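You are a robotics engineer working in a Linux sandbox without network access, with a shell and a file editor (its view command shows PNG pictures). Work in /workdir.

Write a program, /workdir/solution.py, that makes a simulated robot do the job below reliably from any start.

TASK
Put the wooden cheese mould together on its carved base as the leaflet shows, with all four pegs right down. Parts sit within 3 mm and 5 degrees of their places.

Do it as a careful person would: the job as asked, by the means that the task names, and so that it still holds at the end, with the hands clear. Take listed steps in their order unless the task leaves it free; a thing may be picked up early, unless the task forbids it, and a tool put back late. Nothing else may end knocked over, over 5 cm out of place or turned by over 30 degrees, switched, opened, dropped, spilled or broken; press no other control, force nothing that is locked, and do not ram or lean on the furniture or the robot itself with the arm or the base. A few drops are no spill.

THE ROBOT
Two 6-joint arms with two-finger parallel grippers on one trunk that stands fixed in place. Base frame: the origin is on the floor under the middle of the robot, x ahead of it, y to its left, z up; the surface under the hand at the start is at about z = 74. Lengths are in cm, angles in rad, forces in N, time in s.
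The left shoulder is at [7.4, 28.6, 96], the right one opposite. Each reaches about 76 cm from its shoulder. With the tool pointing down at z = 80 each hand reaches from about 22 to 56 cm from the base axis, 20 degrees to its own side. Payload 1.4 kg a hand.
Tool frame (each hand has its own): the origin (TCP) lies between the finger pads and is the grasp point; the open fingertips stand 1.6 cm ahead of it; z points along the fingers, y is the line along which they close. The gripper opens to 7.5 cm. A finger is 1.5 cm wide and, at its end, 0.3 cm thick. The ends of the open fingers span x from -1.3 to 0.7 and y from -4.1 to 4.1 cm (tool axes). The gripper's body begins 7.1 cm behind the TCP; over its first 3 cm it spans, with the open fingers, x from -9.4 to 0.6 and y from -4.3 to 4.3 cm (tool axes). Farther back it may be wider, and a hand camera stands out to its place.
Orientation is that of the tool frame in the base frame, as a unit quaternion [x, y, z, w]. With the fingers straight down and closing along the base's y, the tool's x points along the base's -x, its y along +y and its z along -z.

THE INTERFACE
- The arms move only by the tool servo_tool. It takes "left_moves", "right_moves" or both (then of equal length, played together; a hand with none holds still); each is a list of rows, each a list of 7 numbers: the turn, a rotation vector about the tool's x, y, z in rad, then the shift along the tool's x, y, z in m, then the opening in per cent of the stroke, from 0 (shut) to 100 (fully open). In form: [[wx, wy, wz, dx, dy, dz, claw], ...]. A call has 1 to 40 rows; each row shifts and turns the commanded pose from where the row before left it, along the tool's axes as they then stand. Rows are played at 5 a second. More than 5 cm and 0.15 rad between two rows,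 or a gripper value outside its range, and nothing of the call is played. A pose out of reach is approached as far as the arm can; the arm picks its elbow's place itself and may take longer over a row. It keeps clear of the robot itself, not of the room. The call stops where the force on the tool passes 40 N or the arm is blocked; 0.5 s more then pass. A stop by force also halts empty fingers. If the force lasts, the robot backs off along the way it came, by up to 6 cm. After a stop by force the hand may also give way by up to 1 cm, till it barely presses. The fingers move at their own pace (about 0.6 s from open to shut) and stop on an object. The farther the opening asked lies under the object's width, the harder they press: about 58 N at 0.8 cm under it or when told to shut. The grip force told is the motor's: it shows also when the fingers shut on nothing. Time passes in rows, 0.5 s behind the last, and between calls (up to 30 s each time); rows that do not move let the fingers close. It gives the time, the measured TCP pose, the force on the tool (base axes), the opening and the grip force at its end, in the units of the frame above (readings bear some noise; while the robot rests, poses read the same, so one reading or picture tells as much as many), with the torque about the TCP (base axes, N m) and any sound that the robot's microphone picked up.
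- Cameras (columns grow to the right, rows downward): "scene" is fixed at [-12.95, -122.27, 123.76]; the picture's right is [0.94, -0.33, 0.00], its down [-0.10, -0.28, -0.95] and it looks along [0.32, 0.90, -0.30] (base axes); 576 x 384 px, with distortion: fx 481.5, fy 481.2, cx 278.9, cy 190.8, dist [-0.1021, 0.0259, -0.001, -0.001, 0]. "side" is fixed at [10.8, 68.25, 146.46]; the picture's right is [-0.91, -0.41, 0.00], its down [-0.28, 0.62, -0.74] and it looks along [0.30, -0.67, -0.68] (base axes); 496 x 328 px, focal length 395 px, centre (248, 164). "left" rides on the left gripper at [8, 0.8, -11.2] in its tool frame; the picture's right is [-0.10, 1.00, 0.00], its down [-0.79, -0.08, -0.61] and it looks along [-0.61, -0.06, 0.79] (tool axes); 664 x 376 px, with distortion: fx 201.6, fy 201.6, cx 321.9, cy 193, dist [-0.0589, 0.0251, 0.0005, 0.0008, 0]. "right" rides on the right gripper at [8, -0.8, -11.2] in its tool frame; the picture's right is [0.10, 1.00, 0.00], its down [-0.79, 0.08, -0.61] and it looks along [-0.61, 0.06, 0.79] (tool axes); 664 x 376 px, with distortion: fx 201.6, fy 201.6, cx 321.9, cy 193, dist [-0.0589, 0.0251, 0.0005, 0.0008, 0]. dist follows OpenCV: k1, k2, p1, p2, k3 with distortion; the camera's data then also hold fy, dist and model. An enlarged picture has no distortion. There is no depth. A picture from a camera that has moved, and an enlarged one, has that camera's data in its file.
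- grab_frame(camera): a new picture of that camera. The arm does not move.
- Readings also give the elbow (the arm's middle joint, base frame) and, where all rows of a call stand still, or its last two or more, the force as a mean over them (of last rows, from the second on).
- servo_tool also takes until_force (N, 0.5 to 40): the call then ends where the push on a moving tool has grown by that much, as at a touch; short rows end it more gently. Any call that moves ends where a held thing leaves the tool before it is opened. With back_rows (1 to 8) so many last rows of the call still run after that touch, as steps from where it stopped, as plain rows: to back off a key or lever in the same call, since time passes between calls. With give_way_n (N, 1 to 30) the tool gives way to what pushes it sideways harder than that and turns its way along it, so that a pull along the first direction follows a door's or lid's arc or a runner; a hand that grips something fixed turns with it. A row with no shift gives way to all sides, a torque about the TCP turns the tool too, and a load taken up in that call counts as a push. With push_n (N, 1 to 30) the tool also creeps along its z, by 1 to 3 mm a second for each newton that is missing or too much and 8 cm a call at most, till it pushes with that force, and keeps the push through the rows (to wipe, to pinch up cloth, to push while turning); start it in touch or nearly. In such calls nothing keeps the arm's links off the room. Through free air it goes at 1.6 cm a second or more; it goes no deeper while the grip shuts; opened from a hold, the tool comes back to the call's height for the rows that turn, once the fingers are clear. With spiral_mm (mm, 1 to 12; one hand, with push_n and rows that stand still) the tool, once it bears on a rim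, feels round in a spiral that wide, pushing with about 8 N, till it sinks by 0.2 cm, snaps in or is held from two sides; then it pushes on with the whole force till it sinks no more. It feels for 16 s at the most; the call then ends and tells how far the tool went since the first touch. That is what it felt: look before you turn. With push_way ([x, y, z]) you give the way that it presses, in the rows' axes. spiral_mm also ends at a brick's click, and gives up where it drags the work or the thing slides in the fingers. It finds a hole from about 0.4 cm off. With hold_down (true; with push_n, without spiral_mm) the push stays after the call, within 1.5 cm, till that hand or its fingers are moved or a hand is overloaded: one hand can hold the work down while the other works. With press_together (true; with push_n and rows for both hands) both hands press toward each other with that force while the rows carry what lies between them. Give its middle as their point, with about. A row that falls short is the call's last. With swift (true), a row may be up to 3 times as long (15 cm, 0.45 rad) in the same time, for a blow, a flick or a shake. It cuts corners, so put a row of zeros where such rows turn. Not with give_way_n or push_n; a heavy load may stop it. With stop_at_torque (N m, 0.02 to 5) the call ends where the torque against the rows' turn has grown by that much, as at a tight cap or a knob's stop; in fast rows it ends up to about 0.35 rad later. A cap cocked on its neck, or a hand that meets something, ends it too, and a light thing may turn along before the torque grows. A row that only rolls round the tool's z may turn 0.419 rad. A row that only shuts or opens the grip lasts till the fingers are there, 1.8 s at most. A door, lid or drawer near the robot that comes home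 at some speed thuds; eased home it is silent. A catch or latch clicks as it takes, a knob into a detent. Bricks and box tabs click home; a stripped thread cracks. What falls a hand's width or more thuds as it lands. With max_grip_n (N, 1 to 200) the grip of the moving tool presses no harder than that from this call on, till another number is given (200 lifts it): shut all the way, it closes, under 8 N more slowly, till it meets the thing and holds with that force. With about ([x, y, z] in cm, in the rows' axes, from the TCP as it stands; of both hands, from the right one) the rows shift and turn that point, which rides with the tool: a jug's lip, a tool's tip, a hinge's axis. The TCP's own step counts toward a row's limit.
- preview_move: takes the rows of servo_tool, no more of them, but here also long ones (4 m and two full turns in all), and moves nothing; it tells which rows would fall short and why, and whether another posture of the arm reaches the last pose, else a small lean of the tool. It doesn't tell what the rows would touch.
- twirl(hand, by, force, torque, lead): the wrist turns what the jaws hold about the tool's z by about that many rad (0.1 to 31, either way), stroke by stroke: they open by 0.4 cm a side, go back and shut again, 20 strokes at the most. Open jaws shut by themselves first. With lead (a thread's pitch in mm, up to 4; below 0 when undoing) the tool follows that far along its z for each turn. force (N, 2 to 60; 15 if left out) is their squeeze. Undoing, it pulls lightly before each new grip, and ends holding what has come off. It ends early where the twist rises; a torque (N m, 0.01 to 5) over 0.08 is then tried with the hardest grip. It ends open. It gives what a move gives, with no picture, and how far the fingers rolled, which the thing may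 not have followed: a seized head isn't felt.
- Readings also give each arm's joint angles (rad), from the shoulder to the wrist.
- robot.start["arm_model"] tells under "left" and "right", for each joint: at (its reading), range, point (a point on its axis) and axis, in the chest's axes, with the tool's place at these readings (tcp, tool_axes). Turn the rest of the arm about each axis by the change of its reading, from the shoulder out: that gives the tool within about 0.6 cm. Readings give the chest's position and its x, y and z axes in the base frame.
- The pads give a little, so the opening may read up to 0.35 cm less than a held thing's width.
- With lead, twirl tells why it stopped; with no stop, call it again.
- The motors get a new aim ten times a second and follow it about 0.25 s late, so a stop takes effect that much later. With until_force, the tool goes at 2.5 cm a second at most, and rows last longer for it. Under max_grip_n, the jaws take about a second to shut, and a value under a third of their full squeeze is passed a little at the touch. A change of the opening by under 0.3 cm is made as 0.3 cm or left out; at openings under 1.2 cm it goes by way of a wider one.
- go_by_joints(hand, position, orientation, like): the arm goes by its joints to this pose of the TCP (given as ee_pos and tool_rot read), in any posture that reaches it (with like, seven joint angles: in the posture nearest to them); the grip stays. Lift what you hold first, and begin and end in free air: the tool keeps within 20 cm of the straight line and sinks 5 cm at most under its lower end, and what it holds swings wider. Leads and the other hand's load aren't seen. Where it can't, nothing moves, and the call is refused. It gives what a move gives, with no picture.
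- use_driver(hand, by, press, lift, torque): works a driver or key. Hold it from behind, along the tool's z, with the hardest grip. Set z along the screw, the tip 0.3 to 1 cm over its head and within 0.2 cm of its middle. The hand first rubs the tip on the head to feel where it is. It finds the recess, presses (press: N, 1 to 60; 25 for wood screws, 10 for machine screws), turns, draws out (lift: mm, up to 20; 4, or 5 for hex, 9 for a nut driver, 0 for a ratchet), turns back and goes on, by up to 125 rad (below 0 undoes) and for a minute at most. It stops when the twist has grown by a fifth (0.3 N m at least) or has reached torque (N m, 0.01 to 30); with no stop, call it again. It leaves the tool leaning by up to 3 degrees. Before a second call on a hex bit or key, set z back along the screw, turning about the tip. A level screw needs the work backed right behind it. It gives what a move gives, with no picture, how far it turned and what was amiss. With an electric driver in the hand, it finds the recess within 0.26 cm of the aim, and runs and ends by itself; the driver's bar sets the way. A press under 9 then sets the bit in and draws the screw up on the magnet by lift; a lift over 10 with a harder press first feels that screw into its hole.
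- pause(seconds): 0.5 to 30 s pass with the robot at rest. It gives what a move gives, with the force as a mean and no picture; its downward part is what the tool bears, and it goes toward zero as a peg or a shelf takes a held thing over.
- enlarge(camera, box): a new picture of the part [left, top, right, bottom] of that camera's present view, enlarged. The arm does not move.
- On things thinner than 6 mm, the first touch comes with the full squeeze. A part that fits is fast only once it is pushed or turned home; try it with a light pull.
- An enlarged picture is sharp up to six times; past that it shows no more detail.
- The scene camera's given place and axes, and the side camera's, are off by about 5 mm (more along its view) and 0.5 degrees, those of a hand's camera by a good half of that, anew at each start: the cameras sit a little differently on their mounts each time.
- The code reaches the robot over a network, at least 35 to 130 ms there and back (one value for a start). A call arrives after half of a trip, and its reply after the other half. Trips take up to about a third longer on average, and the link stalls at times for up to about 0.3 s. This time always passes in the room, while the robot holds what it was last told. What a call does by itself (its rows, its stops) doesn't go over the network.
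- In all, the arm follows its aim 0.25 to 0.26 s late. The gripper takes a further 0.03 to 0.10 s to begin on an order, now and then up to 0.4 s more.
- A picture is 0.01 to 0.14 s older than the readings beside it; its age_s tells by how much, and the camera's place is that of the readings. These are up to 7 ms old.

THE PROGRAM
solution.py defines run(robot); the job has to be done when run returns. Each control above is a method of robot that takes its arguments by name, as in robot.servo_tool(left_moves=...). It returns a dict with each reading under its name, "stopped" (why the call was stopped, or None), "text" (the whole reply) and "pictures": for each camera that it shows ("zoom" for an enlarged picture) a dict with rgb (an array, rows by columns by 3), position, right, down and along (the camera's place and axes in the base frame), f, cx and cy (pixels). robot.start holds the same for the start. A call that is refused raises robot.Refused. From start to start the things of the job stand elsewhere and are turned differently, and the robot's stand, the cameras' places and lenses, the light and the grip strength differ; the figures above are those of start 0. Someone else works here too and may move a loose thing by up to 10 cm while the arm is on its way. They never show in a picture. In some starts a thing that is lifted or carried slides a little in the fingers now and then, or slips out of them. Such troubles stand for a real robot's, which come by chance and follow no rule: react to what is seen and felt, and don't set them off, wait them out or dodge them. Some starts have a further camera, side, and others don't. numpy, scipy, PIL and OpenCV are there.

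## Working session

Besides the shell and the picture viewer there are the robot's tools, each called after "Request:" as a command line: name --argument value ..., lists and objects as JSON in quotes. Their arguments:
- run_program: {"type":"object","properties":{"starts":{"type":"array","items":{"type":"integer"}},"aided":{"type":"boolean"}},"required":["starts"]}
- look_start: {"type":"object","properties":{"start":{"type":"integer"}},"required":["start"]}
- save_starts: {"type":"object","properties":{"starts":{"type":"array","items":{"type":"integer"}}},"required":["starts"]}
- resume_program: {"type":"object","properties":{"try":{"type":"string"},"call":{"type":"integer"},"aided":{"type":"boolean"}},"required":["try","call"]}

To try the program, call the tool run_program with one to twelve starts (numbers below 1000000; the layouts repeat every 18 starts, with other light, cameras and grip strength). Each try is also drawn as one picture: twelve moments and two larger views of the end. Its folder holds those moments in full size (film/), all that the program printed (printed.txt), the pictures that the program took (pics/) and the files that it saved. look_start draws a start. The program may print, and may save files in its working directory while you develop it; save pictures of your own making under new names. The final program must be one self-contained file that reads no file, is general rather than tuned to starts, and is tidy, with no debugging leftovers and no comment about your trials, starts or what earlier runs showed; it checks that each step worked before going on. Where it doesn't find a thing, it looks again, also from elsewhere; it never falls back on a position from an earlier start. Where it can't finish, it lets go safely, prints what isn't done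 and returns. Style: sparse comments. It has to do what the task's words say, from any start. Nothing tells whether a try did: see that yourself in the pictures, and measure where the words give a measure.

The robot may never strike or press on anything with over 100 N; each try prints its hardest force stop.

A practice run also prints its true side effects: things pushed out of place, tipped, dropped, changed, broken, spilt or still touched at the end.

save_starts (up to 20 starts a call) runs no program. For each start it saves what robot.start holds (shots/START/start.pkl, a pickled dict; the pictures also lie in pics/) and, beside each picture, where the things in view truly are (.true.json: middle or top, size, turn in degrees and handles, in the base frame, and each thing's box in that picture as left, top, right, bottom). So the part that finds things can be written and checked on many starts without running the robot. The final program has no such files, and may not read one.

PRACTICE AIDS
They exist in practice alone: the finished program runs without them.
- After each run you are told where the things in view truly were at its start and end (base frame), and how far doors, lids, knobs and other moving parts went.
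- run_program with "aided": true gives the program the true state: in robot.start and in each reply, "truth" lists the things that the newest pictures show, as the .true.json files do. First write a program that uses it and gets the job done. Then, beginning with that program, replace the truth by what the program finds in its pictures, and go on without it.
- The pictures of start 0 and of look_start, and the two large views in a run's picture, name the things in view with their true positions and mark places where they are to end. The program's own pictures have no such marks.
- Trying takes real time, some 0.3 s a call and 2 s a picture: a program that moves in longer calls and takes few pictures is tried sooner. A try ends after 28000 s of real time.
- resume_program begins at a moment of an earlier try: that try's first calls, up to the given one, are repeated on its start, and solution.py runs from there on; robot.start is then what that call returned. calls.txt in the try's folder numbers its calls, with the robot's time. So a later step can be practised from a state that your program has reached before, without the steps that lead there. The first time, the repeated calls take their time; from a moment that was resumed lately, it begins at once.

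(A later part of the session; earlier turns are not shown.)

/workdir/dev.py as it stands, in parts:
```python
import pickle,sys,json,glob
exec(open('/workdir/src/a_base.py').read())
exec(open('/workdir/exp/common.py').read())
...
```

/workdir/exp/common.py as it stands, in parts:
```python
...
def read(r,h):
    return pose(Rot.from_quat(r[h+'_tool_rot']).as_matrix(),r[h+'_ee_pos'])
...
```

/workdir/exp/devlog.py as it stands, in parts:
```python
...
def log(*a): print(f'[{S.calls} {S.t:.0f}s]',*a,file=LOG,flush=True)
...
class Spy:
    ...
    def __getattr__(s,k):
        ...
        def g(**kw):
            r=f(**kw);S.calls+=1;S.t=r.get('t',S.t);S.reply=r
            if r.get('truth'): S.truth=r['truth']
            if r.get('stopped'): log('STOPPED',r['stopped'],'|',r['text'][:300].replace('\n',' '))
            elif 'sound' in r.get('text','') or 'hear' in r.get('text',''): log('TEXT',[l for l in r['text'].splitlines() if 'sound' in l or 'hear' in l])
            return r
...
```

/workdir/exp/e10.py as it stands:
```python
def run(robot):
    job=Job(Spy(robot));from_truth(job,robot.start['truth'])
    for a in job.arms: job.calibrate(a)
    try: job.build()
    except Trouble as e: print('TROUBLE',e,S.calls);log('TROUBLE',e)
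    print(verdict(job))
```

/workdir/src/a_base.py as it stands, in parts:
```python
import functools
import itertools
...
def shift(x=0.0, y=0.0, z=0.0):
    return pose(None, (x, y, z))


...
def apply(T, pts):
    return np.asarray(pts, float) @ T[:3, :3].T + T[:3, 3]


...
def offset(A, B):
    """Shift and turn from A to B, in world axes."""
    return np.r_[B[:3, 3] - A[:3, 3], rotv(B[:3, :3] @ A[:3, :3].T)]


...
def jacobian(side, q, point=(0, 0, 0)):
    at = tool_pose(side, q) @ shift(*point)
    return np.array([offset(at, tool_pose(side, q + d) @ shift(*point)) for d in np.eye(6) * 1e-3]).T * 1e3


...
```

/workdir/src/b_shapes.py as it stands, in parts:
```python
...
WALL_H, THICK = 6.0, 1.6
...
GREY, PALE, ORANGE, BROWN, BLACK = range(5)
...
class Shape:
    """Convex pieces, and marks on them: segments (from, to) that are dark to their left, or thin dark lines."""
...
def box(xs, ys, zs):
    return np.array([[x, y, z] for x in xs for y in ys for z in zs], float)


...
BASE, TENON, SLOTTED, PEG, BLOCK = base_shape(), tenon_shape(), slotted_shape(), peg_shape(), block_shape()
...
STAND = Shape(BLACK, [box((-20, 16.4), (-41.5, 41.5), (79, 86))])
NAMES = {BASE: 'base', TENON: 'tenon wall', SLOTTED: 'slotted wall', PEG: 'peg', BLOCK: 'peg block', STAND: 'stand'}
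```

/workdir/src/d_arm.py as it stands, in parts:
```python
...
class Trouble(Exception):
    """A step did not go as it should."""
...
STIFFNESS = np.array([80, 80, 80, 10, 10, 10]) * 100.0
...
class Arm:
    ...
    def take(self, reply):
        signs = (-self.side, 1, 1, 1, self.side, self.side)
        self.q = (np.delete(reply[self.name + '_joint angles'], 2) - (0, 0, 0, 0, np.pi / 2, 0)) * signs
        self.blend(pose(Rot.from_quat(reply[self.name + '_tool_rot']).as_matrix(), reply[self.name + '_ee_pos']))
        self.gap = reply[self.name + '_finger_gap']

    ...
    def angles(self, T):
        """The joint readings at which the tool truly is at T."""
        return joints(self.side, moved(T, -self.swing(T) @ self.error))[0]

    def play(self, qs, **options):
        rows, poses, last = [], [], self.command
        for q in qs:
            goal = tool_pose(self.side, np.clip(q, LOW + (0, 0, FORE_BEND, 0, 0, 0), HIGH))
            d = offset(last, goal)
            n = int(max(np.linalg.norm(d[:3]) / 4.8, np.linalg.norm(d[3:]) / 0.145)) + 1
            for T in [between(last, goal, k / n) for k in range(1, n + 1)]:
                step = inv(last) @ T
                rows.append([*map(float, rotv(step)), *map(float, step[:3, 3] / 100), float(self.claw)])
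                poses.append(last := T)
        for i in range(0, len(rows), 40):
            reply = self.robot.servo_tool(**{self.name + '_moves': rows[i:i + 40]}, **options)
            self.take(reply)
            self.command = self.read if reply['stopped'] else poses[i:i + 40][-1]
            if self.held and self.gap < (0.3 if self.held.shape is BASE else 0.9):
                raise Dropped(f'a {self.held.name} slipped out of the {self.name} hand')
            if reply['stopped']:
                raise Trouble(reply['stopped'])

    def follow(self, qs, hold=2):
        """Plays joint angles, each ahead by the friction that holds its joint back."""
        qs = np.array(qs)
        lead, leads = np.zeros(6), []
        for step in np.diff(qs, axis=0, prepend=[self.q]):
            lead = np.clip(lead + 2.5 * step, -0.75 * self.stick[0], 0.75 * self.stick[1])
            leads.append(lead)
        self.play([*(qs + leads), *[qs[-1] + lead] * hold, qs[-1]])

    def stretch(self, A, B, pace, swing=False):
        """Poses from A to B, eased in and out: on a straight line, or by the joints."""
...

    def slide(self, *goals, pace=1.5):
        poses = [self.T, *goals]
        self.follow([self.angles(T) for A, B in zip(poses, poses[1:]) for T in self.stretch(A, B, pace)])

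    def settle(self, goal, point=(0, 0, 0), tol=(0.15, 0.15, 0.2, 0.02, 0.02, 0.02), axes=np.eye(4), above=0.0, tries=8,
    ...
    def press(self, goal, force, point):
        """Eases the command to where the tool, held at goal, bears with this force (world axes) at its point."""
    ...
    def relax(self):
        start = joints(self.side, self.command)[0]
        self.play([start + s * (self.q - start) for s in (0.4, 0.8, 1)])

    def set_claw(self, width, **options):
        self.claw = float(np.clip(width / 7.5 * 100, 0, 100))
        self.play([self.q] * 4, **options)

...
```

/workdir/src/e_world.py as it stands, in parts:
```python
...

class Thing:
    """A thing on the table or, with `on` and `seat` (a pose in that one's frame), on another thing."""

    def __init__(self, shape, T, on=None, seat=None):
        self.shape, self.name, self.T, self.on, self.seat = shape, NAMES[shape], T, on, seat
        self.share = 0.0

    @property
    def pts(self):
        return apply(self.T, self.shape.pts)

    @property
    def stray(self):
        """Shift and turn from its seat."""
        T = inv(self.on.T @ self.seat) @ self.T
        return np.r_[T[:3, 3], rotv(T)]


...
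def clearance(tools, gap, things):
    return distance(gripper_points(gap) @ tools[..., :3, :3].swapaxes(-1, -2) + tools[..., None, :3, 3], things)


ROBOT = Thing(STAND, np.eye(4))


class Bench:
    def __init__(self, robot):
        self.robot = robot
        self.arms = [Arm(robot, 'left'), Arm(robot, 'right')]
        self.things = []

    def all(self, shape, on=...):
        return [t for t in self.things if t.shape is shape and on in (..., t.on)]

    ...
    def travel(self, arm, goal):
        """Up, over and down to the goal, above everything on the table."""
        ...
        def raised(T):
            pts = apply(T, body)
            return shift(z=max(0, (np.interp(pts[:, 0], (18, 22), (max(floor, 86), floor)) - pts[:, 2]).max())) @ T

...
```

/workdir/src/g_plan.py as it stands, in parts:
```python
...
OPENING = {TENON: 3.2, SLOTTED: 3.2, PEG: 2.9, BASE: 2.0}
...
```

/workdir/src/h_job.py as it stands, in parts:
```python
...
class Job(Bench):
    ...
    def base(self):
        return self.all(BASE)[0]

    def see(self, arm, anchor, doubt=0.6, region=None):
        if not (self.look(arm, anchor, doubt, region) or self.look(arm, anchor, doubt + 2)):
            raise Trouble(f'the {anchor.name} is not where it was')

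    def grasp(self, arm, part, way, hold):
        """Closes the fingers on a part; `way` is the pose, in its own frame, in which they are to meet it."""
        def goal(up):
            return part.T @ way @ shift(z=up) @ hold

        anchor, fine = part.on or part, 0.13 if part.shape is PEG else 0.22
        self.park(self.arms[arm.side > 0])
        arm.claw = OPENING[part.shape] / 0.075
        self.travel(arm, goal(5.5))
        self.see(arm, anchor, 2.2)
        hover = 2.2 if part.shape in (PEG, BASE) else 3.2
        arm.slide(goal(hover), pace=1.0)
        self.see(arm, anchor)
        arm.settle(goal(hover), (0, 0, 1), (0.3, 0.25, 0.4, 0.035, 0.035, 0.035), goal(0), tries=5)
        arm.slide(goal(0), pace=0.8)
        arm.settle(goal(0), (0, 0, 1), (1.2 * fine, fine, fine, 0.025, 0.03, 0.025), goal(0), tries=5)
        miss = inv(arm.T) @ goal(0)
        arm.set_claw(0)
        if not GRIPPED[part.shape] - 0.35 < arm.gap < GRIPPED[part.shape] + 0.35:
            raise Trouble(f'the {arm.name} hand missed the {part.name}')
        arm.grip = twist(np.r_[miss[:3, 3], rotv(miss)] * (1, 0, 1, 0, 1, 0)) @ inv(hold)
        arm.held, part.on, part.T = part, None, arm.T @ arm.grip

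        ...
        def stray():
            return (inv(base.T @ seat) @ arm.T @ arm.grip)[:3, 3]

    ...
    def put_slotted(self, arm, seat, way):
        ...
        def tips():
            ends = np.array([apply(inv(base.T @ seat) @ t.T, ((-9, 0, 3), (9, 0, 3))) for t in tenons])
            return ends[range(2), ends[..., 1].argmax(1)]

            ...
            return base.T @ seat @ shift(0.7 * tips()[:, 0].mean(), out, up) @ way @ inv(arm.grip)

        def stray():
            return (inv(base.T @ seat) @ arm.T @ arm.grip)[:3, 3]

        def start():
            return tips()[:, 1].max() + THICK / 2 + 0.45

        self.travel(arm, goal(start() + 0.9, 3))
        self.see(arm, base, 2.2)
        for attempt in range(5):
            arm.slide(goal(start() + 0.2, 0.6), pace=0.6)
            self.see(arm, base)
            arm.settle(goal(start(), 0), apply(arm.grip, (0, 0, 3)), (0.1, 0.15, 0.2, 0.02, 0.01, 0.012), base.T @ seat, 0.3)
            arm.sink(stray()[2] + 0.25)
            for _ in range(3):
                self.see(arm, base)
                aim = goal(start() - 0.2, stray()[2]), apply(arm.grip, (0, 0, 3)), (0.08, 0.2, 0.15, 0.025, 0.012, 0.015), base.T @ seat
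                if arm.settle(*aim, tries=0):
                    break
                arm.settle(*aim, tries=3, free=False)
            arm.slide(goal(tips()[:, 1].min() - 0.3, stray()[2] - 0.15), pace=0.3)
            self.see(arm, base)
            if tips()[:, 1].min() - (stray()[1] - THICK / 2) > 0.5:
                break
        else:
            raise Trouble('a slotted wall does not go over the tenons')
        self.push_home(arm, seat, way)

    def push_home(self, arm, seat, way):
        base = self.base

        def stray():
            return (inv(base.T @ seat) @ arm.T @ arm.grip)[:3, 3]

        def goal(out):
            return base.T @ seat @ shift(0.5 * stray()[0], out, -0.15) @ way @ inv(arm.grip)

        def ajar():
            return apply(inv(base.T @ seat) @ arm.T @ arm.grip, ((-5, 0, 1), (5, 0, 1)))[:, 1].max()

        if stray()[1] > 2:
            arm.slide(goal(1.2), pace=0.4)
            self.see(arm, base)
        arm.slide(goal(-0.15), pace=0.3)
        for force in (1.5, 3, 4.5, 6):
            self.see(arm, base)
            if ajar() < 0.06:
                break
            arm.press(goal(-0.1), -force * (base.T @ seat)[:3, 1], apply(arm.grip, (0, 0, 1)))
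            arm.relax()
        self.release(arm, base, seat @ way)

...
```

```bash
cd /workdir && python3 - <<'EOF'
import re
def sub(f,a,b,n=1):
    s=open(f).read();assert s.count(a)>=1,(f,a);open(f,'w').write(s.replace(a,b) if n==0 else s.replace(a,b,n))
sub('src/b_shapes.py',"NAMES = {BASE: 'base', TENON: 'tenon wall', SLOTTED: 'slotted wall', PEG: 'peg', BLOCK: 'peg block', STAND: 'stand'}",
"""COLUMN = Shape(BLACK, [box((-6.3, 6.3), (-6.3, 6.3), (86, 106))])
NAMES = {BASE: 'base', TENON: 'tenon wall', SLOTTED: 'slotted wall', PEG: 'peg', BLOCK: 'peg block'}""")
s=open('src/e_world.py').read()
i=s.index('class Thing:');j=s.index('class Bench:')
block=s[i:j];s=s[:i]+s[j:]
block=block.replace("ROBOT = Thing(STAND, np.eye(4))","ROBOT = [Thing(STAND, np.eye(4)), Thing(COLUMN, shift(6, 30)), Thing(COLUMN, shift(6, -30))]").replace("NAMES[shape]","NAMES.get(shape)")
open('src/e_world.py','w').write(s)
open('src/b_shapes.py','a').write('\n\n'+block.rstrip()+'\n')
sub('src/g_plan.py','[ROBOT]','ROBOT')
sub('src/d_arm.py',"""            d = offset(last, goal)
""","""            if goal[0, 3] < 32:
                tries = goal + np.arange(0, 12, 0.1)[:, None, None] * (shift(1) - np.eye(4))
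                goal = tries[np.argmax(clearance(tries, max(self.gap, 0.075 * self.claw), ROBOT) > 0.25)]
            d = offset(last, goal)
""")
sub('src/d_arm.py',"""            if reply['stopped']:
                raise Trouble(reply['stopped'])
""","""            if reply['stopped']:
                raise Trouble(reply['stopped'])
            if 'out of reach' in reply['text']:
                self.rejoin()
                raise Trouble(f'the {self.name} arm fell short')

    def rejoin(self):
        \"\"\"Sets the command to where the arm stands, after rows that were cut short.\"\"\"
        self.command = self.read
        with contextlib.suppress(self.robot.Refused):
            self.take(self.robot.go_by_joints(hand=self.name, position=self.read[:3, 3].tolist(),
                                              orientation=Rot.from_matrix(self.read[:3, :3]).as_quat().tolist()))
""")
sub('src/a_base.py',"import functools","import contextlib\nimport functools")
sub('src/d_arm.py',"""    def follow(self, qs, hold=2):""","""    def follow(self, qs, load=0.0):""")
sub('src/d_arm.py',"""        self.play([*(qs + leads), *[qs[-1] + lead] * hold, qs[-1]])""","""        qs = qs + load
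        self.play([*(qs + leads), *[qs[-1] + lead] * 2, qs[-1]])""")
sub('src/d_arm.py',"""    def slide(self, *goals, pace=1.5):
        poses = [self.T, *goals]
        self.follow([self.angles(T) for A, B in zip(poses, poses[1:]) for T in self.stretch(A, B, pace)])
""","""    def slide(self, *goals, pace=1.5, force=np.zeros(3)):
        \"\"\"Moves on straight lines, allowing for a force that the held thing's foot has to exert.\"\"\"
        poses = [self.T, *goals]
        load = force @ jacobian(self.side, self.q, self.grip[:3, 3])[:3] / STIFFNESS if self.held else 0.0
        self.follow([self.angles(T) for A, B in zip(poses, poses[1:]) for T in self.stretch(A, B, pace)], load)
""")
sub('src/h_job.py',"""        arm.claw = OPENING[part.shape] / 0.075
""","""        if abs(arm.gap - OPENING[part.shape]) > 0.2:
            arm.set_claw(OPENING[part.shape])
""")
sub('src/h_job.py',"""            arm.slide(goal(tips()[:, 1].min() - 0.3, stray()[2] - 0.15), pace=0.3)
            self.see(arm, base)
            if tips()[:, 1].min() - (stray()[1] - THICK / 2) > 0.5:
                break
""","""            before, drag = tips()[:, 1], 0.3
            for _ in range(4):
                arm.slide(goal(before.min() - 0.2, stray()[2] - 0.05), pace=0.3, force=-drag * (base.T @ seat)[:3, 1])
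                self.see(arm, base)
                drag += stray()[1] - before.min() + 0.2
                if entered() or (before - tips()[:, 1]).max() > 0.4:
                    break
            if entered():
                break
""")
sub('src/h_job.py',"""        self.travel(arm, goal(start() + 0.9, 3))
""","""        def entered():
            return stray()[1] - THICK / 2 < tips()[:, 1].min() - 0.5

        self.travel(arm, goal(start() + 0.9, 3))
""")
sub('src/h_job.py',"""        if stray()[1] > 2:
            arm.slide(goal(1.2), pace=0.4)
            self.see(arm, base)
        arm.slide(goal(-0.15), pace=0.3)
        for force in (1.5, 3, 4.5, 6):
            self.see(arm, base)
            if ajar() < 0.06:
                break
            arm.press(goal(-0.1), -force * (base.T @ seat)[:3, 1], apply(arm.grip, (0, 0, 1)))
            arm.relax()
""","""        for force in (0.7, 1.3, 2, 3, 4, 5.5):
            arm.slide(goal(-0.1), pace=0.35, force=-force * (base.T @ seat)[:3, 1])
            arm.relax()
            self.see(arm, base)
            if ajar() < 0.06:
                break
""")
sub('src/h_job.py',"shift(0.5 * stray()[0], out, -0.15)","shift(0.5 * stray()[0], out, 0)")
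sub('src/e_world.py',"(max(floor, 86), floor)","(max(floor, 88), floor)")
sub('exp/devlog.py',"            elif 'sound' in","            elif 'out of reach' in r.get('text',''): log('SHORT',[l for l in r['text'].splitlines() if 'reach' in l])\n            elif 'sound' in")
EOF
sed -i 's/^for _f in (.d_arm.,.e_world.,.g_plan.)/for _f in ("d_arm","e_world","g_plan")/' dev.py; ./mk.sh exp/devlog.py exp/e10.py
```

```text
(no output)
```

Request:
run_program --starts '[0,3,13,15]' --aided true

```text
start 0: the program ran to its end; ended at 167 s after 98 calls; force stops 0; side effects: none; picture: runs/032_start0/film.png
truly, at the start (base frame, cm): carved mould base middle [41.7, -7.4, 75.0], turned 173.0 degrees; tenon wall middle [23.1, 23.0, 77.0], turned -56.0 degrees; slotted wall middle [44.5, 29.7, 77.0], turned 178.0 degrees; tenon wall middle [30.8, -44.8, 77.0], turned -21.0 degrees; slotted wall middle [33.1, -26.1, 77.0], turned -121.0 degrees; mould peg middle [21.9, -0.7, 78.0], turned -89.0 degrees; mould peg middle [22.0, -4.7, 78.0], turned -89.0 degrees; mould peg middle [22.1, -8.7, 78.0], turned -89.0 degrees; mould peg middle [22.1, -12.7, 78.0], turned -89.0 degrees; peg block middle [22.0, -6.7, 75.6], turned -89.0 degrees; leaflet middle [67.3, -5.7, 87.3], turned -92.0 degrees
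truly, at the end (base frame, cm): carved mould base middle [41.6, -7.5, 75.0], turned 173.0 degrees; tenon wall middle [42.0, -1.7, 78.4], turned -7.0 degrees; slotted wall middle [44.5, 29.7, 77.0], turned 178.0 degrees; tenon wall middle [40.8, -13.2, 78.4], turned -7.0 degrees; slotted wall middle [47.3, -8.3, 78.4], turned -7.0 degrees; mould peg middle [21.9, -0.7, 78.0], turned -89.0 degrees; mould peg middle [22.0, -4.7, 78.0], turned -89.0 degrees; mould peg middle [22.1, -8.7, 78.0], turned -89.0 degrees; mould peg middle [22.1, -12.7, 78.0], turned -89.0 degrees; bilberry jar middle [74.0, 38.0, 79.2], turned -114.0 degrees; cloudberry jar middle [73.0, 48.0, 79.2], turned -127.0 degrees; leaflet middle [67.3, -5.7, 87.3], turned -92.0 degrees; peg block middle [22.0, -6.7, 75.6], turned -89.0 degrees
TROUBLE the slotted wall is not where it was 95
p11.77 p12.34 p13.37 p13.82 s0.11 s37.53 t0.12 t0.31

start 3: the program ran to its end; ended at 493 s after 312 calls; force stops 0; side effects: mould peg is still touched; picture: runs/032_start3/film.png
truly, at the start (base frame, cm): carved mould base middle [44.2, -3.0, 75.0], turned 127.0 degrees; tenon wall middle [19.0, 22.0, 77.0], turned -92.0 degrees; slotted wall middle [26.9, 25.9, 77.0], turned 29.0 degrees; tenon wall middle [24.4, -29.3, 77.0], turned -89.0 degrees; slotted wall middle [42.1, -29.3, 77.0], turned 70.0 degrees; mould peg middle [22.8, -3.6, 78.0], turned -92.0 degrees; mould peg middle [22.7, -7.6, 78.0], turned -92.0 degrees; mould peg middle [22.6, -11.6, 78.0], turned -92.0 degrees; mould peg middle [22.5, -15.6, 78.0], turned -92.0 degrees; peg block middle [22.6, -9.6, 75.6], turned -92.0 degrees; leaflet middle [72.4, -15.8, 87.3], turned -93.0 degrees
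truly, at the end (base frame, cm): carved mould base middle [44.2, -2.9, 75.0], turned 126.0 degrees; tenon wall middle [50.7, 0.3, 79.0], turned -59.0 degrees; slotted wall middle [42.7, 2.4, 79.0], turned 121.0 degrees; tenon wall middle [40.9, -5.9, 79.0], turned 121.0 degrees; slotted wall middle [48.9, -7.9, 78.9], turned 122.0 degrees; mould peg middle [54.4, -5.9, 80.4], turned -164.0 degrees; mould peg middle [45.5, -17.8, 75.5], turned 7.0 degrees; mould peg middle [47.0, 6.4, 80.4], turned -58.0 degrees; mould peg middle [35.4, -1.1, 87.9], turned -99.0 degrees; peg block middle [22.9, -9.1, 75.6], turned -92.0 degrees; leaflet middle [72.4, -15.8, 87.3], turned -93.0 degrees
TROUBLE the base is not where it was 309
p1.56 p2.43 p7.26 p8.22 s1.42 s2.09 t1.59 t1.90

start 13: the program ran to its end; ended at 220 s after 148 calls; force stops 0; side effects: mould side is still touched; picture: runs/032_start13/film.png
truly, at the start (base frame, cm): carved mould base middle [41.8, -1.0, 75.0], turned -79.0 degrees; tenon wall middle [19.6, 13.8, 77.0], turned 90.0 degrees; slotted wall middle [37.9, 21.8, 77.0], turned 132.0 degrees; tenon wall middle [31.9, -41.8, 77.0], turned -111.0 degrees; slotted wall middle [38.6, -21.1, 77.0], turned 70.0 degrees; mould peg middle [25.2, 13.5, 78.0], turned -91.0 degrees; mould peg middle [25.1, 9.5, 78.0], turned -91.0 degrees; mould peg middle [25.1, 5.5, 78.0], turned -91.0 degrees; mould peg middle [25.0, 1.5, 78.0], turned -91.0 degrees; peg block middle [25.1, 7.5, 75.6], turned -91.0 degrees; leaflet middle [69.4, 4.7, 87.3], turned -97.0 degrees
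truly, at the end (base frame, cm): carved mould base middle [41.8, -1.0, 75.0], turned -78.0 degrees; tenon wall middle [36.1, -2.5, 78.4], turned 102.0 degrees; slotted wall middle [40.5, 4.7, 78.6], turned 101.0 degrees; tenon wall middle [48.2, -3.6, 78.4], turned -79.0 degrees; slotted wall middle [38.6, -21.1, 77.0], turned 70.0 degrees; mould peg middle [25.3, 13.6, 78.0], turned -90.0 degrees; mould peg middle [25.1, 9.5, 78.0], turned -91.0 degrees; mould peg middle [25.1, 5.5, 78.0], turned -91.0 degrees; mould peg middle [25.0, 1.5, 78.0], turned -91.0 degrees; peg block middle [25.1, 7.5, 75.6], turned -91.0 degrees; leaflet middle [69.4, 4.7, 87.3], turned -97.0 degrees
TROUBLE a slotted wall does not go over the tenons 145
p10.31 p10.73 p12.90 p9.68 s0.22 s15.15 t0.29 t3.88

start 15: the program ran to its end; ended at 133 s after 77 calls; force stops 0; side effects: none; picture: runs/032_start15/film.png
truly, at the start (base frame, cm): carved mould base middle [47.6, 10.9, 75.0], turned -53.0 degrees; tenon wall middle [31.5, 36.2, 77.0], turned 139.0 degrees; slotted wall middle [43.7, 42.5, 77.0], turned -162.0 degrees; tenon wall middle [48.0, -12.7, 77.0], turned -142.0 degrees; slotted wall middle [35.0, -30.1, 77.0], turned 88.0 degrees; mould peg middle [26.7, 14.5, 78.0], turned -83.0 degrees; mould peg middle [27.2, 10.5, 78.0], turned -83.0 degrees; mould peg middle [27.7, 6.6, 78.0], turned -83.0 degrees; mould peg middle [28.2, 2.6, 78.0], turned -83.0 degrees; peg block middle [27.4, 8.6, 75.6], turned -83.0 degrees; leaflet middle [74.2, 12.2, 87.3], turned -94.0 degrees
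truly, at the end (base frame, cm): carved mould base middle [47.4, 10.7, 75.0], turned -52.0 degrees; tenon wall middle [42.9, 7.1, 78.4], turned 128.0 degrees; slotted wall middle [43.7, 42.5, 77.0], turned -162.0 degrees; tenon wall middle [52.1, 14.1, 78.4], turned 128.0 degrees; slotted wall middle [42.6, -25.9, 77.0], turned 101.0 degrees; mould peg middle [26.7, 14.5, 78.0], turned -83.0 degrees; mould peg middle [27.2, 10.5, 78.0], turned -83.0 degrees; mould peg middle [27.7, 6.6, 78.0], turned -83.0 degrees; mould peg middle [28.2, 2.6, 78.0], turned -83.0 degrees; peg block middle [27.4, 8.6, 75.6], turned -83.0 degrees
TROUBLE a slotted wall slipped out of the right hand 74
p11.54 p11.93 p12.46 p14.50 s27.27 s33.13 t0.09 t0.22
```

```bash
cd /workdir; tail -n 22 runs/032_start0/log.txt | cut -c1-200; echo; tail -n 22 runs/032_start15/log.txt | cut -c1-200
```

```text
[82 139s] >> push_home
[83 143s]    slide miss [ 0.05 -0.02  0.08] [ 0.36  0.02 -0.30] F [0.9, 1.1, 0.0]
[85 144s] look right base 0.93 [ 41.87  -6.82 173.77] err [-0.43] [1.77 2.17] f 270 
[85 144s]             tenon 0.76 [  0.23  -5.83   1.39  -0.00   0.14 179.69] true-est [0.09 0.03 0.01]
[85 144s]             tenon 0.95 [ -0.01   5.80   1.47   0.08   0.25 179.71] true-est [ 0.02 -0.06 -0.07]
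[85 144s]        HELD slott 0.99 [ -5.86   0.10   1.42  -0.47   0.19 -89.61] true-est [-0.02  0.00 -0.02] grip [-0.40  0.00  4.95]
[86 146s]    slide miss [0.15 0.01 0.00] [ 0.29 -0.00 -0.32] F [0.2, -0.6, -0.2]
[88 147s] look right base 0.93 [ 41.86  -6.82 173.82] err [-0.41] [1.77 2.14] f 270 
[88 147s]             tenon 0.76 [  0.23  -5.83   1.40   0.01   0.12 179.72] true-est [0.08 0.03 0.00]
[88 147s]             tenon 0.96 [  0.05   5.80   1.48   0.10   0.23 179.77] true-est [ 0.06 -0.05 -0.08]
[88 147s]        HELD slott 1.00 [ -5.80   0.10   1.42  -0.37   0.20 -89.84] true-est [ 0.03  0.01 -0.02] grip [-0.40  0.01  4.95]
[88 147s] >> release
[89 149s]    claw 3.2 3.24
[90 151s]    slide miss [0.11 0.16 0.43] [ 0.18 -0.40  0.07] F [-0.7, -0.3, -1.0]
[91 151s] look right base 0.94 [ 41.92  -6.98 173.71] err [-0.46] [1.90 2.20] f 291 
[91 151s]             tenon 0.75 [  0.26  -5.83   1.40   0.14   0.24 179.60] true-est [0.07 0.02 0.00]
[91 151s]             tenon 0.95 [  0.05   5.80   1.46   0.09   0.17 179.69] true-est [ 0.06 -0.05 -0.06]
[91 151s]             slott 0.99 [ -5.80   0.10   1.40   0.30   0.18 -89.88] true-est [ 0.06  0.01 -0.00]
[91 151s] MOVE slotted wall [44.50 29.70] seat [5.80 0.00] risk 0.0 left skew 0 hold [-0.06  0.00  5.00] tilt 5 yaw -96
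[94 165s] look left slotted wall 0.58 [ 44.50  29.70 -92.00] err [-0.44] [ 1.85 -3.45] f 304 FAILED
[95 165s] look left slotted wall 0.15 [ 44.50  29.70 -92.00] err [-0.44] [ 1.85 -3.45] f 288 FAILED
[95 165s] TROUBLE the slotted wall is not where it was

[58 101s] look left base 0.87 [ 47.38  10.68 -52.06] err [-0.27] [ 0.57 -0.48] f 282 
[58 101s]        HELD tenon 0.98 [ 0.12 -5.89  1.47  0.42 -0.29  0.10] true-est [-0.04  0.15  0.03] grip [-0.06  0.02  4.91]
[58 101s]             tenon 0.92 [ 0.21  5.86  1.42  0.56 -0.18  0.04] true-est [ 0.01 -0.03 -0.02]
[58 101s] >> release
[59 102s]    claw 3.2 3.22
[60 105s]    slide miss [-0.00 -0.04  0.24] [-0.15 -0.25  0.03] F [0.6, -0.3, -0.2]
[61 105s] look left base 0.92 [ 47.38  10.70 -52.12] err [-0.29] [ 0.31 -0.53] f 316 
[61 105s]             tenon 0.99 [ 0.13 -5.84  1.44 -0.08 -0.08  0.20] true-est [-0.05  0.07 -0.04]
[61 105s]             tenon 0.91 [ 0.22  5.85  1.39  0.30 -0.28  0.20] true-est [ 0.01 -0.04  0.01]
[61 105s] MOVE slotted wall [ 35.00 -30.10] seat [5.80 0.00] risk 1.1 right skew 0 hold [-0.35  0.00  4.91] tilt 30 yaw 38
[63 112s]    claw 3.2 3.16
[65 116s] look right slotted wall 0.99 [ 35.12 -30.13 179.67] err [-0.38] [1.92 1.35] f 350 
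[66 119s]    slide miss [ 0.28 -0.06  0.25] [-0.24 -1.02  0.03] F [0.7, -0.5, 0.2]
[67 119s] look right slotted wall 0.98 [ 34.99 -30.15 179.83] err [-0.53] [1.61 1.08] f 342 
[69 122s]    settle True 2 [ 0.11 -0.04  0.31] [-0.08 -0.54  0.31]
[70 124s]    slide miss [ 0.36 -0.03  0.17] [ 0.08 -0.72  0.06] F [-0.3, -0.3, 0.1]
[71 126s]    settle True 1 [ 0.22 -0.02  0.12] [ 0.03 -0.35  0.11]
[72 127s]    claw 0 1.57
[73 130s]    slide miss [ 0.34 -0.05  0.16] [-0.04 -0.56 -0.02] F [0.6, -0.1, -2.0]
[73 130s] >> put_slotted
[74 133s] STOPPED stopped in row 13 (right hand): the held thing left the tool; the commanded pose is now the measured one | t: 133.1 left_ee_pos: [24.0, 44.02, 97.57] left_tool_rot: [-0.296, 0.955, -
[74 133s] TROUBLE a slotted wall slipped out of the right hand
```

```bash
cd /workdir && awk '/put_slotted/{f=1} f' runs/032_start3/log.txt | cut -c1-170 | grep -v "^\S* \S*             " | head -150
```

```text
[85 144s] >> put_slotted
[87 149s] look right base 0.87 [ 44.11  -3.26 129.54] err [0.15] [ 0.21 -1.21] f 259 
[87 149s]        HELD slott 1.00 [-11.01  -0.38   4.27  -0.27   1.33 -90.23] true-est [ 0.16 -0.15 -0.17] grip [-1.65  0.02  5.07]
[88 152s]    slide miss [ 0.05 -0.08  0.33] [ 0.34 -0.47  0.06] F [1.6, 0.9, -0.2]
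[89 152s] look right base 0.87 [ 44.04  -3.34 129.38] err [-0.03] [ 0.42 -0.89] f 279 
[89 152s]        HELD slott 0.75 [-10.60   0.06   1.51   0.29   0.67 -89.91] true-est [ 0.03  0.06 -0.01] grip [-1.63  0.02  4.99]
[97 160s]    settle False 8 [-0.14 -0.06 -0.22] [ 0.18 -0.45 -0.14]
[98 161s]    sink 0.47 [-0.03 -0.04 -0.14] F [-2.0, -0.5, 1.1]
[99 161s] look right base 0.88 [ 43.99  -3.24 129.49] err [-0.01] [ 0.49 -1.01] f 274 
[99 161s]        HELD slott 1.00 [-10.68   0.02   1.50   0.17   0.44 -90.30] true-est [0.05 0.00 0.00] grip [-1.63  0.03  4.97]
[102 165s]    settle False 3 [-0.27  0.18 -0.07] [-0.00 -0.38  0.16]
[103 165s] look right base 0.87 [ 44.00  -3.20 129.52] err [-0.04] [ 0.45 -0.97] f 274 
[103 165s]        HELD slott 0.73 [-10.64   0.02   1.51   0.27   0.40 -90.24] true-est [ 0.08  0.08 -0.01] grip [-1.63  0.03  4.97]
[106 168s]    settle False 3 [-0.19  0.13 -0.04] [-0.22 -0.59  0.07]
[107 168s] look right base 0.88 [ 44.02  -3.24 129.49] err [-0.06] [ 0.45 -0.98] f 274 
[107 168s]        HELD slott 0.99 [-10.44  -0.00   1.43   0.64   0.42 -90.12] true-est [ 0.06 -0.01  0.07] grip [-1.65  0.01  5.03]
[110 172s]    settle False 3 [-0.18  0.08 -0.03] [-0.27 -0.67  0.08]
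[111 175s]    slide miss [-0.18  0.14 -0.02] [-0.03  0.07 -0.08] F [1.5, -0.1, 0.9]
[112 175s] look right base 0.90 [ 43.98  -3.07 129.62] err [-0.06] [ 0.48 -1.02] f 271 
[112 175s]        HELD slott 1.00 [ -9.18   0.10   1.37   0.06  -0.04 -90.14] true-est [0.02 0.04 0.03] grip [-1.66  0.01  5.06]
[112 175s] >> push_home
[113 179s]    slide miss [-0.23  0.04 -0.04] [ 0.13  0.66 -0.43] F [2.3, 0.5, 0.4]
[115 180s] look right base 0.92 [ 44.13  -2.99 129.52] err [0.01] [ 0.45 -0.88] f 270 
[115 180s]        HELD slott 0.95 [ -6.06   0.10   1.46  -0.69  -0.07 -89.51] true-est [ 0.08 -0.01  0.04] grip [-1.66  0.01  5.08]
[116 182s]    slide miss [ 0.02 -0.09 -0.09] [-0.31  0.06 -0.23] F [-0.3, -1.1, -0.9]
[118 183s] look right base 0.91 [ 44.13  -2.98 129.51] err [0.00] [ 0.49 -1.06] f 270 
[118 183s]        HELD slott 1.00 [ -5.79   0.10   1.43   0.05  -0.23 -89.89] true-est [0.14 0.02 0.07] grip [-1.67 -0.00  5.10]
[118 183s] >> release
[119 185s]    claw 3.2 3.15
[120 187s]    slide miss [0.06 0.07 0.37] [ 0.32 -0.65  0.01] F [0.6, 0.2, 0.3]
[121 187s] look right base 0.93 [ 44.20  -3.05 129.43] err [-0.03] [ 0.56 -1.17] f 301 
[121 187s] MOVE slotted wall [26.90 25.90] seat [5.80 0.00] risk 0.0 left skew 0 hold [-0.06  0.00  5.00] tilt 5 yaw 39
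[124 198s] look left slotted wall 0.95 [ 26.81  26.28 118.88] err [-0.15] [-0.04 -3.05] f 299 
[125 200s]    slide miss [ 0.14 -0.08  0.03] [-0.10 -0.66 -0.21] F [0.2, 0.1, 0.3]
[126 200s] look left slotted wall 0.93 [ 26.79  26.34 118.94] err [-0.10] [ 0.39 -2.70] f 296 
[127 202s]    slide miss [ 0.17 -0.12  0.09] [-0.21 -0.75 -0.01] F [0.9, -0.2, -0.6]
[128 204s]    claw 0 1.56
[129 206s]    slide miss [-0.01 -0.01  0.01] [ 0.04  0.18 -0.01] F [0.5, 0.6, -1.1]
[129 206s] >> put_slotted
[131 214s] look left base 0.89 [ 44.37  -2.38 126.21] err [-0.19] [ 0.84 -3.28] f 251 
[131 214s]        HELD slott 0.98 [ 11.28   1.06   4.42   0.04   0.26 -86.86] true-est [ 0.02 -0.17 -0.12] grip [-0.42 -0.01  4.85]
[132 217s]    slide miss [ 0.20 -0.14  0.03] [-0.22 -0.36 -0.21] F [-1.5, 1.1, -1.0]
[133 217s] look left base 0.89 [ 44.22  -2.53 126.19] err [-0.27] [ 0.95 -3.32] f 262 
[133 217s]        HELD slott 1.00 [ 11.12  -0.08   1.93   0.39   0.34 -89.82] true-est [-0.00 -0.12 -0.03] grip [-0.45 -0.01  4.84]
[135 220s]    settle True 2 [-0.06  0.01 -0.11] [-0.02  0.57  0.10]
[136 221s]    sink 0.36 [-0.02  0.02 -0.05] F [0.4, 0.1, 1.6]
[137 221s] look left base 0.87 [ 44.26  -2.44 126.38] err [-0.27] [ 0.53 -3.32] f 260 
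[137 221s]        HELD slott 0.69 [ 10.51   0.04   1.42  -0.45  -0.01 -90.23] true-est [ 0.04 -0.12  0.08] grip [-0.46 -0.00  4.91]
[138 224s]    slide miss [ 0.11 -0.09 -0.04] [0.27 0.12 0.10] F [-1.2, 1.8, -0.9]
[139 224s] look left base 0.89 [ 44.17  -2.57 126.19] err [-0.31] [ 0.43 -3.28] f 260 
[139 224s]        HELD slott 1.00 [  9.05  -0.09   1.43  -0.27   0.18 -89.93] true-est [-0.05 -0.06  0.07] grip [-0.46 -0.01  4.90]
[139 224s] >> push_home
[140 229s]    slide miss [ 0.10 -0.04 -0.06] [ 0.24 -0.06  0.18] F [-1.4, 1.6, -2.0]
[142 230s] look left base 0.91 [ 44.22  -2.48 126.24] err [-0.32] [ 0.48 -3.09] f 261 
[142 230s]        HELD slott 1.00 [  5.81   0.05   1.49   0.12   0.16 -90.21] true-est [-0.02 -0.02  0.01] grip [-0.46 -0.01  4.90]
[142 230s] >> release
[143 231s]    claw 3.2 3.15
[144 234s]    slide miss [ 0.05 -0.13  0.38] [-0.22 -0.30 -0.10] F [0.6, 0.0, -0.1]
[145 234s] look left base 0.94 [ 44.25  -2.40 126.29] err [-0.34] [ 0.61 -3.24] f 292 
[145 234s] MOVE peg [22.81 -3.60] seat [-7.20 -5.82] risk 1.2 right skew 0 hold [-0.30  0.00  6.98] tilt 25 yaw 36
[147 241s]    claw 2.9 2.85
[149 249s] look right peg block 0.96 [ 23.46  -9.50 -88.97] err [-0.15] [ 0.48 -0.72] f 378 
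[150 251s]    slide miss [-0.09  0.09 -0.11] [0.20 0.13 0.42] F [-1.2, -0.7, -0.2]
[151 251s] look right peg block 0.84 [ 23.46  -9.49 -89.08] err [-0.10] [ 0.20 -0.59] f 379 
[152 253s]    settle True 1 [-0.05  0.04 -0.15] [0.17 0.19 0.07]
[153 255s]    slide miss [ 0.03  0.14 -0.03] [0.08 0.23 0.16] F [-0.9, 0.4, -0.9]
[154 256s]    claw 0 1.54
[155 259s]    slide miss [-0.03 -0.01 -0.18] [-0.34  0.29 -0.03] F [-0.3, -0.5, 1.3]
[155 259s] >> put_peg
[157 264s] look right base 0.93 [ 44.50  -3.37 129.20] err [0.15] [ 1.03 -1.64] f 284 
[157 264s]        HELD peg 0.99 [ -6.58  -6.22  10.72   1.00  -2.25 -92.93] true-est [-0.02  0.07 -0.02] grip [-0.63 -0.01  6.99]
[158 267s]    slide miss [-0.16 -0.01 -0.60] [-0.46  0.42  0.55] F [0.7, 0.3, -0.9]
[159 267s] look right base 0.90 [ 44.48  -3.52 129.07] err [0.17] [ 0.88 -1.54] f 306 
[159 267s]        HELD peg 0.99 [ -7.32  -5.97   8.57   0.09   0.03 -90.49] true-est [0.01 0.09 0.03] grip [-0.68 -0.01  7.02]
[160 268s]    settle True 1 [ 0.02 -0.06  0.33] [ 0.31 -0.85  0.46]
[161 271s]    slide miss [ 0.07 -0.04  0.37] [ 0.29 -0.43  0.12] F [2.5, 0.8, 0.0]
[162 271s] look right base 0.90 [ 44.54  -3.50 129.10] err [0.12] [ 0.81 -1.66] f 464 
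[162 271s]        HELD peg 0.91 [ -7.29  -5.49   5.52  -0.02   1.16 -90.26] true-est [-0.01  0.04  0.08] grip [-0.71 -0.02  7.02]
[166 275s]    settle True 4 [-0.14 -0.05 -0.30] [ 0.53 -0.05  0.23]
[167 275s] look right base 0.92 [ 44.54  -3.46 129.14] err [0.13] [ 0.86 -1.70] f 450 
[167 275s]        HELD peg 0.99 [ -7.44  -5.84   5.68  -0.35   0.59 -90.37] true-est [-0.05  0.11  0.02] grip [-0.75 -0.01  7.04]
[170 278s]    settle True 3 [-0.09 -0.07 -0.46] [ 0.35 -0.23  0.20]
[171 278s] look right base 0.89 [ 44.56  -3.46 129.15] err [0.14] [ 0.92 -1.78] f 450 
[171 278s]        HELD peg 1.00 [ -7.32  -5.83   5.84  -0.04   0.52 -90.31] true-est [-0.02  0.11  0.06] grip [-0.77 -0.02  7.05]
[172 280s]    sink 1.16 [-0.06  0.05 -0.53] F [-0.8, 0.0, 1.1]
[173 282s]    press [-0.00 -0.00 -4.00] moved [-0.07  0.01 -0.10] F [1.1, 0.5, 2.3]
[174 283s]    press [-0.00 -0.00 -8.00] moved [ 0.01  0.04 -0.35] F [-1.1, -0.4, 6.9]
[176 284s] look right base 0.92 [ 44.56  -3.45 129.14] err [0.16] [ 0.69 -1.88] f 467 
[176 284s]        HELD peg 0.97 [ -7.28  -5.87   4.92  -0.01   0.41 -90.32] true-est [-0.06  0.15  0.08] grip [-0.79 -0.02  7.08]
[177 286s]    press [-0.00 -0.00 -8.00] moved [ 0.03  0.01 -0.46] F [0.4, -0.9, 11.2]
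[178 288s]    press [ -0.00  -0.00 -12.00] moved [-0.06 -0.04 -0.30] F [-1.2, -0.5, 11.7]
[179 289s]    press [ -0.00  -0.00 -16.00] moved [-0.16 -0.08 -1.54] F [1.2, -0.3, 12.7]
[180 291s]    press [ -0.00  -0.00 -16.00] moved [ 0.05  0.07 -0.76] F [1.2, 0.0, 19.5]
[182 292s] look right base 0.92 [ 44.56  -3.50 129.15] err [0.20] [ 0.36 -1.77] f 541 
[182 292s]        HELD peg 1.00 [ -7.37  -5.87   2.16  -0.57   0.32 -90.40] true-est [0.00 0.14 0.05] grip [-0.75 -0.02  7.05]
[183 293s] >> release
[184 295s]    claw 2.9 2.92
[185 297s]    slide miss [-0.03  0.06  0.41] [ 0.02 -0.22  0.01] F [-0.7, 0.1, -0.5]
[186 297s] look right base 0.92 [ 44.53  -3.45 129.06] err [0.12] [ 0.96 -1.54] f 296 
[186 297s] MOVE peg [ 23.49 -11.47] seat [ 7.20 -5.82] risk 0.0 left skew 0 hold [-0.12  0.00  7.04] tilt 10 yaw -51
[188 304s]    claw 2.9 2.85
[190 311s] look left peg block 0.97 [ 23.40  -8.45 -91.95] err [-0.74] [ 0.77 -3.21] f 362 
[191 313s]    slide miss [ 0.10 -0.20  0.36] [-0.72 -0.30 -0.27] F [0.1, -0.9, -0.2]
[192 313s] look left peg block 0.97 [ 23.16  -8.58 -92.19] err [-0.76] [ 0.84 -3.13] f 330 
[193 314s]    settle True 1 [ 0.05  0.22 -0.42] [0.84 0.37 0.06]
[194 316s]    slide miss [ 0.04 -0.04 -0.41] [ 0.40  0.22 -0.20] F [-0.7, 1.8, 0.3]
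[197 320s]    settle True 3 [-0.05  0.09 -0.10] [ 0.56  0.24 -0.24]
[198 321s]    claw 0 1.54
[199 324s]    slide miss [ 0.12 -0.31  0.57] [-0.69 -0.25  0.08] F [0.0, -0.3, -0.4]
[199 324s] >> put_peg
[201 328s] look left base 0.86 [ 44.04  -2.32 126.09] err [-0.13] [ 0.99 -2.93] f 314 
[201 328s]        HELD peg 0.99 [   6.49   -5.46   10.72    0.42    0.25 -176.76] true-est [ 0.15 -0.06 -0.02] grip [ 0.03 -0.01  7.26]
[202 331s]    slide miss [ 0.09 -0.27  0.42] [-0.68 -0.70 -0.42] F [1.3, -1.2, 0.3]
[203 331s] look left base 0.87 [ 44.18  -2.29 126.30] err [-0.19] [ 0.89 -2.75] f 348 
[203 331s]        HELD peg 0.98 [   7.43   -5.76    7.66   -0.23    0.81 -179.83] true-est [ 0.15 -0.03  0.04] grip [0.02 0.00 7.28]
[204 333s]    settle True 1 [ 0.04 -0.12  0.26] [-0.25 -0.12 -0.19]
[205 335s]    slide miss [ 0.06 -0.10 -0.05] [-0.15  0.04 -0.18] F [-0.3, 0.2, -0.3]
[206 335s] look left base 0.90 [ 44.16  -2.33 126.35] err [-0.17] [ 0.70 -2.83] f 500 
[206 335s]        HELD peg 0.96 [   7.21   -5.87    6.22    0.09    0.13 -179.87] true-est [ 0.12 -0.03  0.08] grip [0.02 0.01 7.28]
[208 338s]    settle True 2 [-0.20  0.12 -0.45] [ 0.32  0.24 -0.12]
[209 338s] look left base 0.89 [ 44.15  -2.33 126.37] err [-0.18] [ 0.63 -2.87] f 483 
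[209 338s]        HELD peg 0.98 [   6.81   -5.88    5.96   -0.13   -0.56 -179.91] true-est [0.12 0.01 0.04] grip [0.00 0.01 7.29]
[211 340s]    settle True 2 [-0.08  0.08 -0.42] [ 0.29  0.05 -0.09]
[212 340s] look left base 0.90 [ 44.13  -2.33 126.35] err [-0.16] [ 0.64 -2.87] f 489 
[212 340s]        HELD peg 0.96 [   6.96   -5.86    5.97   -0.13   -0.28 -179.89] true-est [0.13 0.01 0.03] grip [0.01 0.01 7.28]
[213 342s]    sink 1.24 [-0.01  0.14 -0.72] F [-0.8, 0.2, 1.2]
[214 344s]    press [-0.00 -0.00 -4.00] moved [ 0.05 -0.01 -0.23] F [-0.3, 0.1, 4.7]
[215 345s]    press [-0.00 -0.00 -8.00] moved [-0.07  0.05 -0.37] F [1.2, -0.4, 7.9]
[216 347s]    press [-0.00 -0.00 -8.00] moved [-0.02 -0.02 -0.86] F [1.2, -1.0, 10.7]
[217 348s]    press [-0.00 -0.00 -8.00] moved [ 0.02 -0.01 -0.57] F [0.9, 0.6, 10.5]
[218 350s]    press [ -0.00  -0.00 -12.00] moved [-0.03 -0.02 -1.02] F [-0.5, 1.5, 11.1]
[219 351s]    press [ -0.00  -0.00 -12.00] moved [ 0.02  0.04 -0.14] F [-0.3, -0.3, 11.1]
[221 353s] look left base 0.88 [ 44.19  -2.33 126.34] err [-0.07] [ 0.92 -2.49] f 533 
[221 353s]        HELD peg 0.94 [   7.20   -5.86    2.30    0.02    0.42 -179.77] true-est [ 0.01 -0.06 -0.00] grip [0.02 0.01 7.27]
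[222 354s]    press [ -0.00  -0.00 -16.00] moved [-0.07  0.15 -0.31] F [0.4, 0.4, 19.3]
[223 356s]    press [ -0.00  -0.00 -20.00] moved [-0.01  0.03 -0.04] F [-0.5, 0.5, 22.1]
[224 358s]    press [ -0.00  -0.00 -24.00] moved [-0.07  0.02 -0.08] F [-1.5, 1.7, 24.5]
[226 359s] look left base 0.89 [ 44.24  -2.30 126.29] err [-0.01] [ 0.99 -2.38] f 529 
[226 359s]        HELD peg 0.82 [   7.20   -5.87    2.22    0.24    0.10 -179.70] true-est [-0.01 -0.06 -0.02] grip [-0.01  0.01  7.24]
[227 360s] >> release
[228 362s]    claw 2.9 2.94
[229 364s]    slide miss [ 0.13 -0.08  0.38] [-0.28 -0.48 -0.00] F [0.8, -0.4, 0.3]
[230 364s] look left base 0.88 [ 44.18  -2.32 126.24] err [-0.08] [ 0.93 -2.87] f 336 
[230 364s] MOVE peg [23.23 -6.58] seat [-7.20  5.82] risk 0.0 right skew 0 hold [-0.06  0.00  7.05] tilt 5 yaw 126
[233 376s] look right peg block 0.96 [ 22.71  -9.54 -88.89] err [-0.19] [-0.66 -1.12] f 370 
[234 378s]    slide miss [-0.09 -0.02 -0.07] [-0.05  0.09  0.51] F [-0.3, 0.7, -0.3]
[235 378s] look right peg block 0.98 [ 22.70  -9.46 -88.93] err [-0.17] [-0.75 -1.12] f 405 
[236 380s]    slide miss [-0.10 -0.02 -0.07] [-0.07  0.23  0.20] F [0.2, 0.7, 0.2]
[237 381s]    claw 0 1.52
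[238 384s]    slide miss [-0.04 -0.08 -0.35] [-0.33  0.30 -0.18] F [-0.3, -1.4, 1.0]
```

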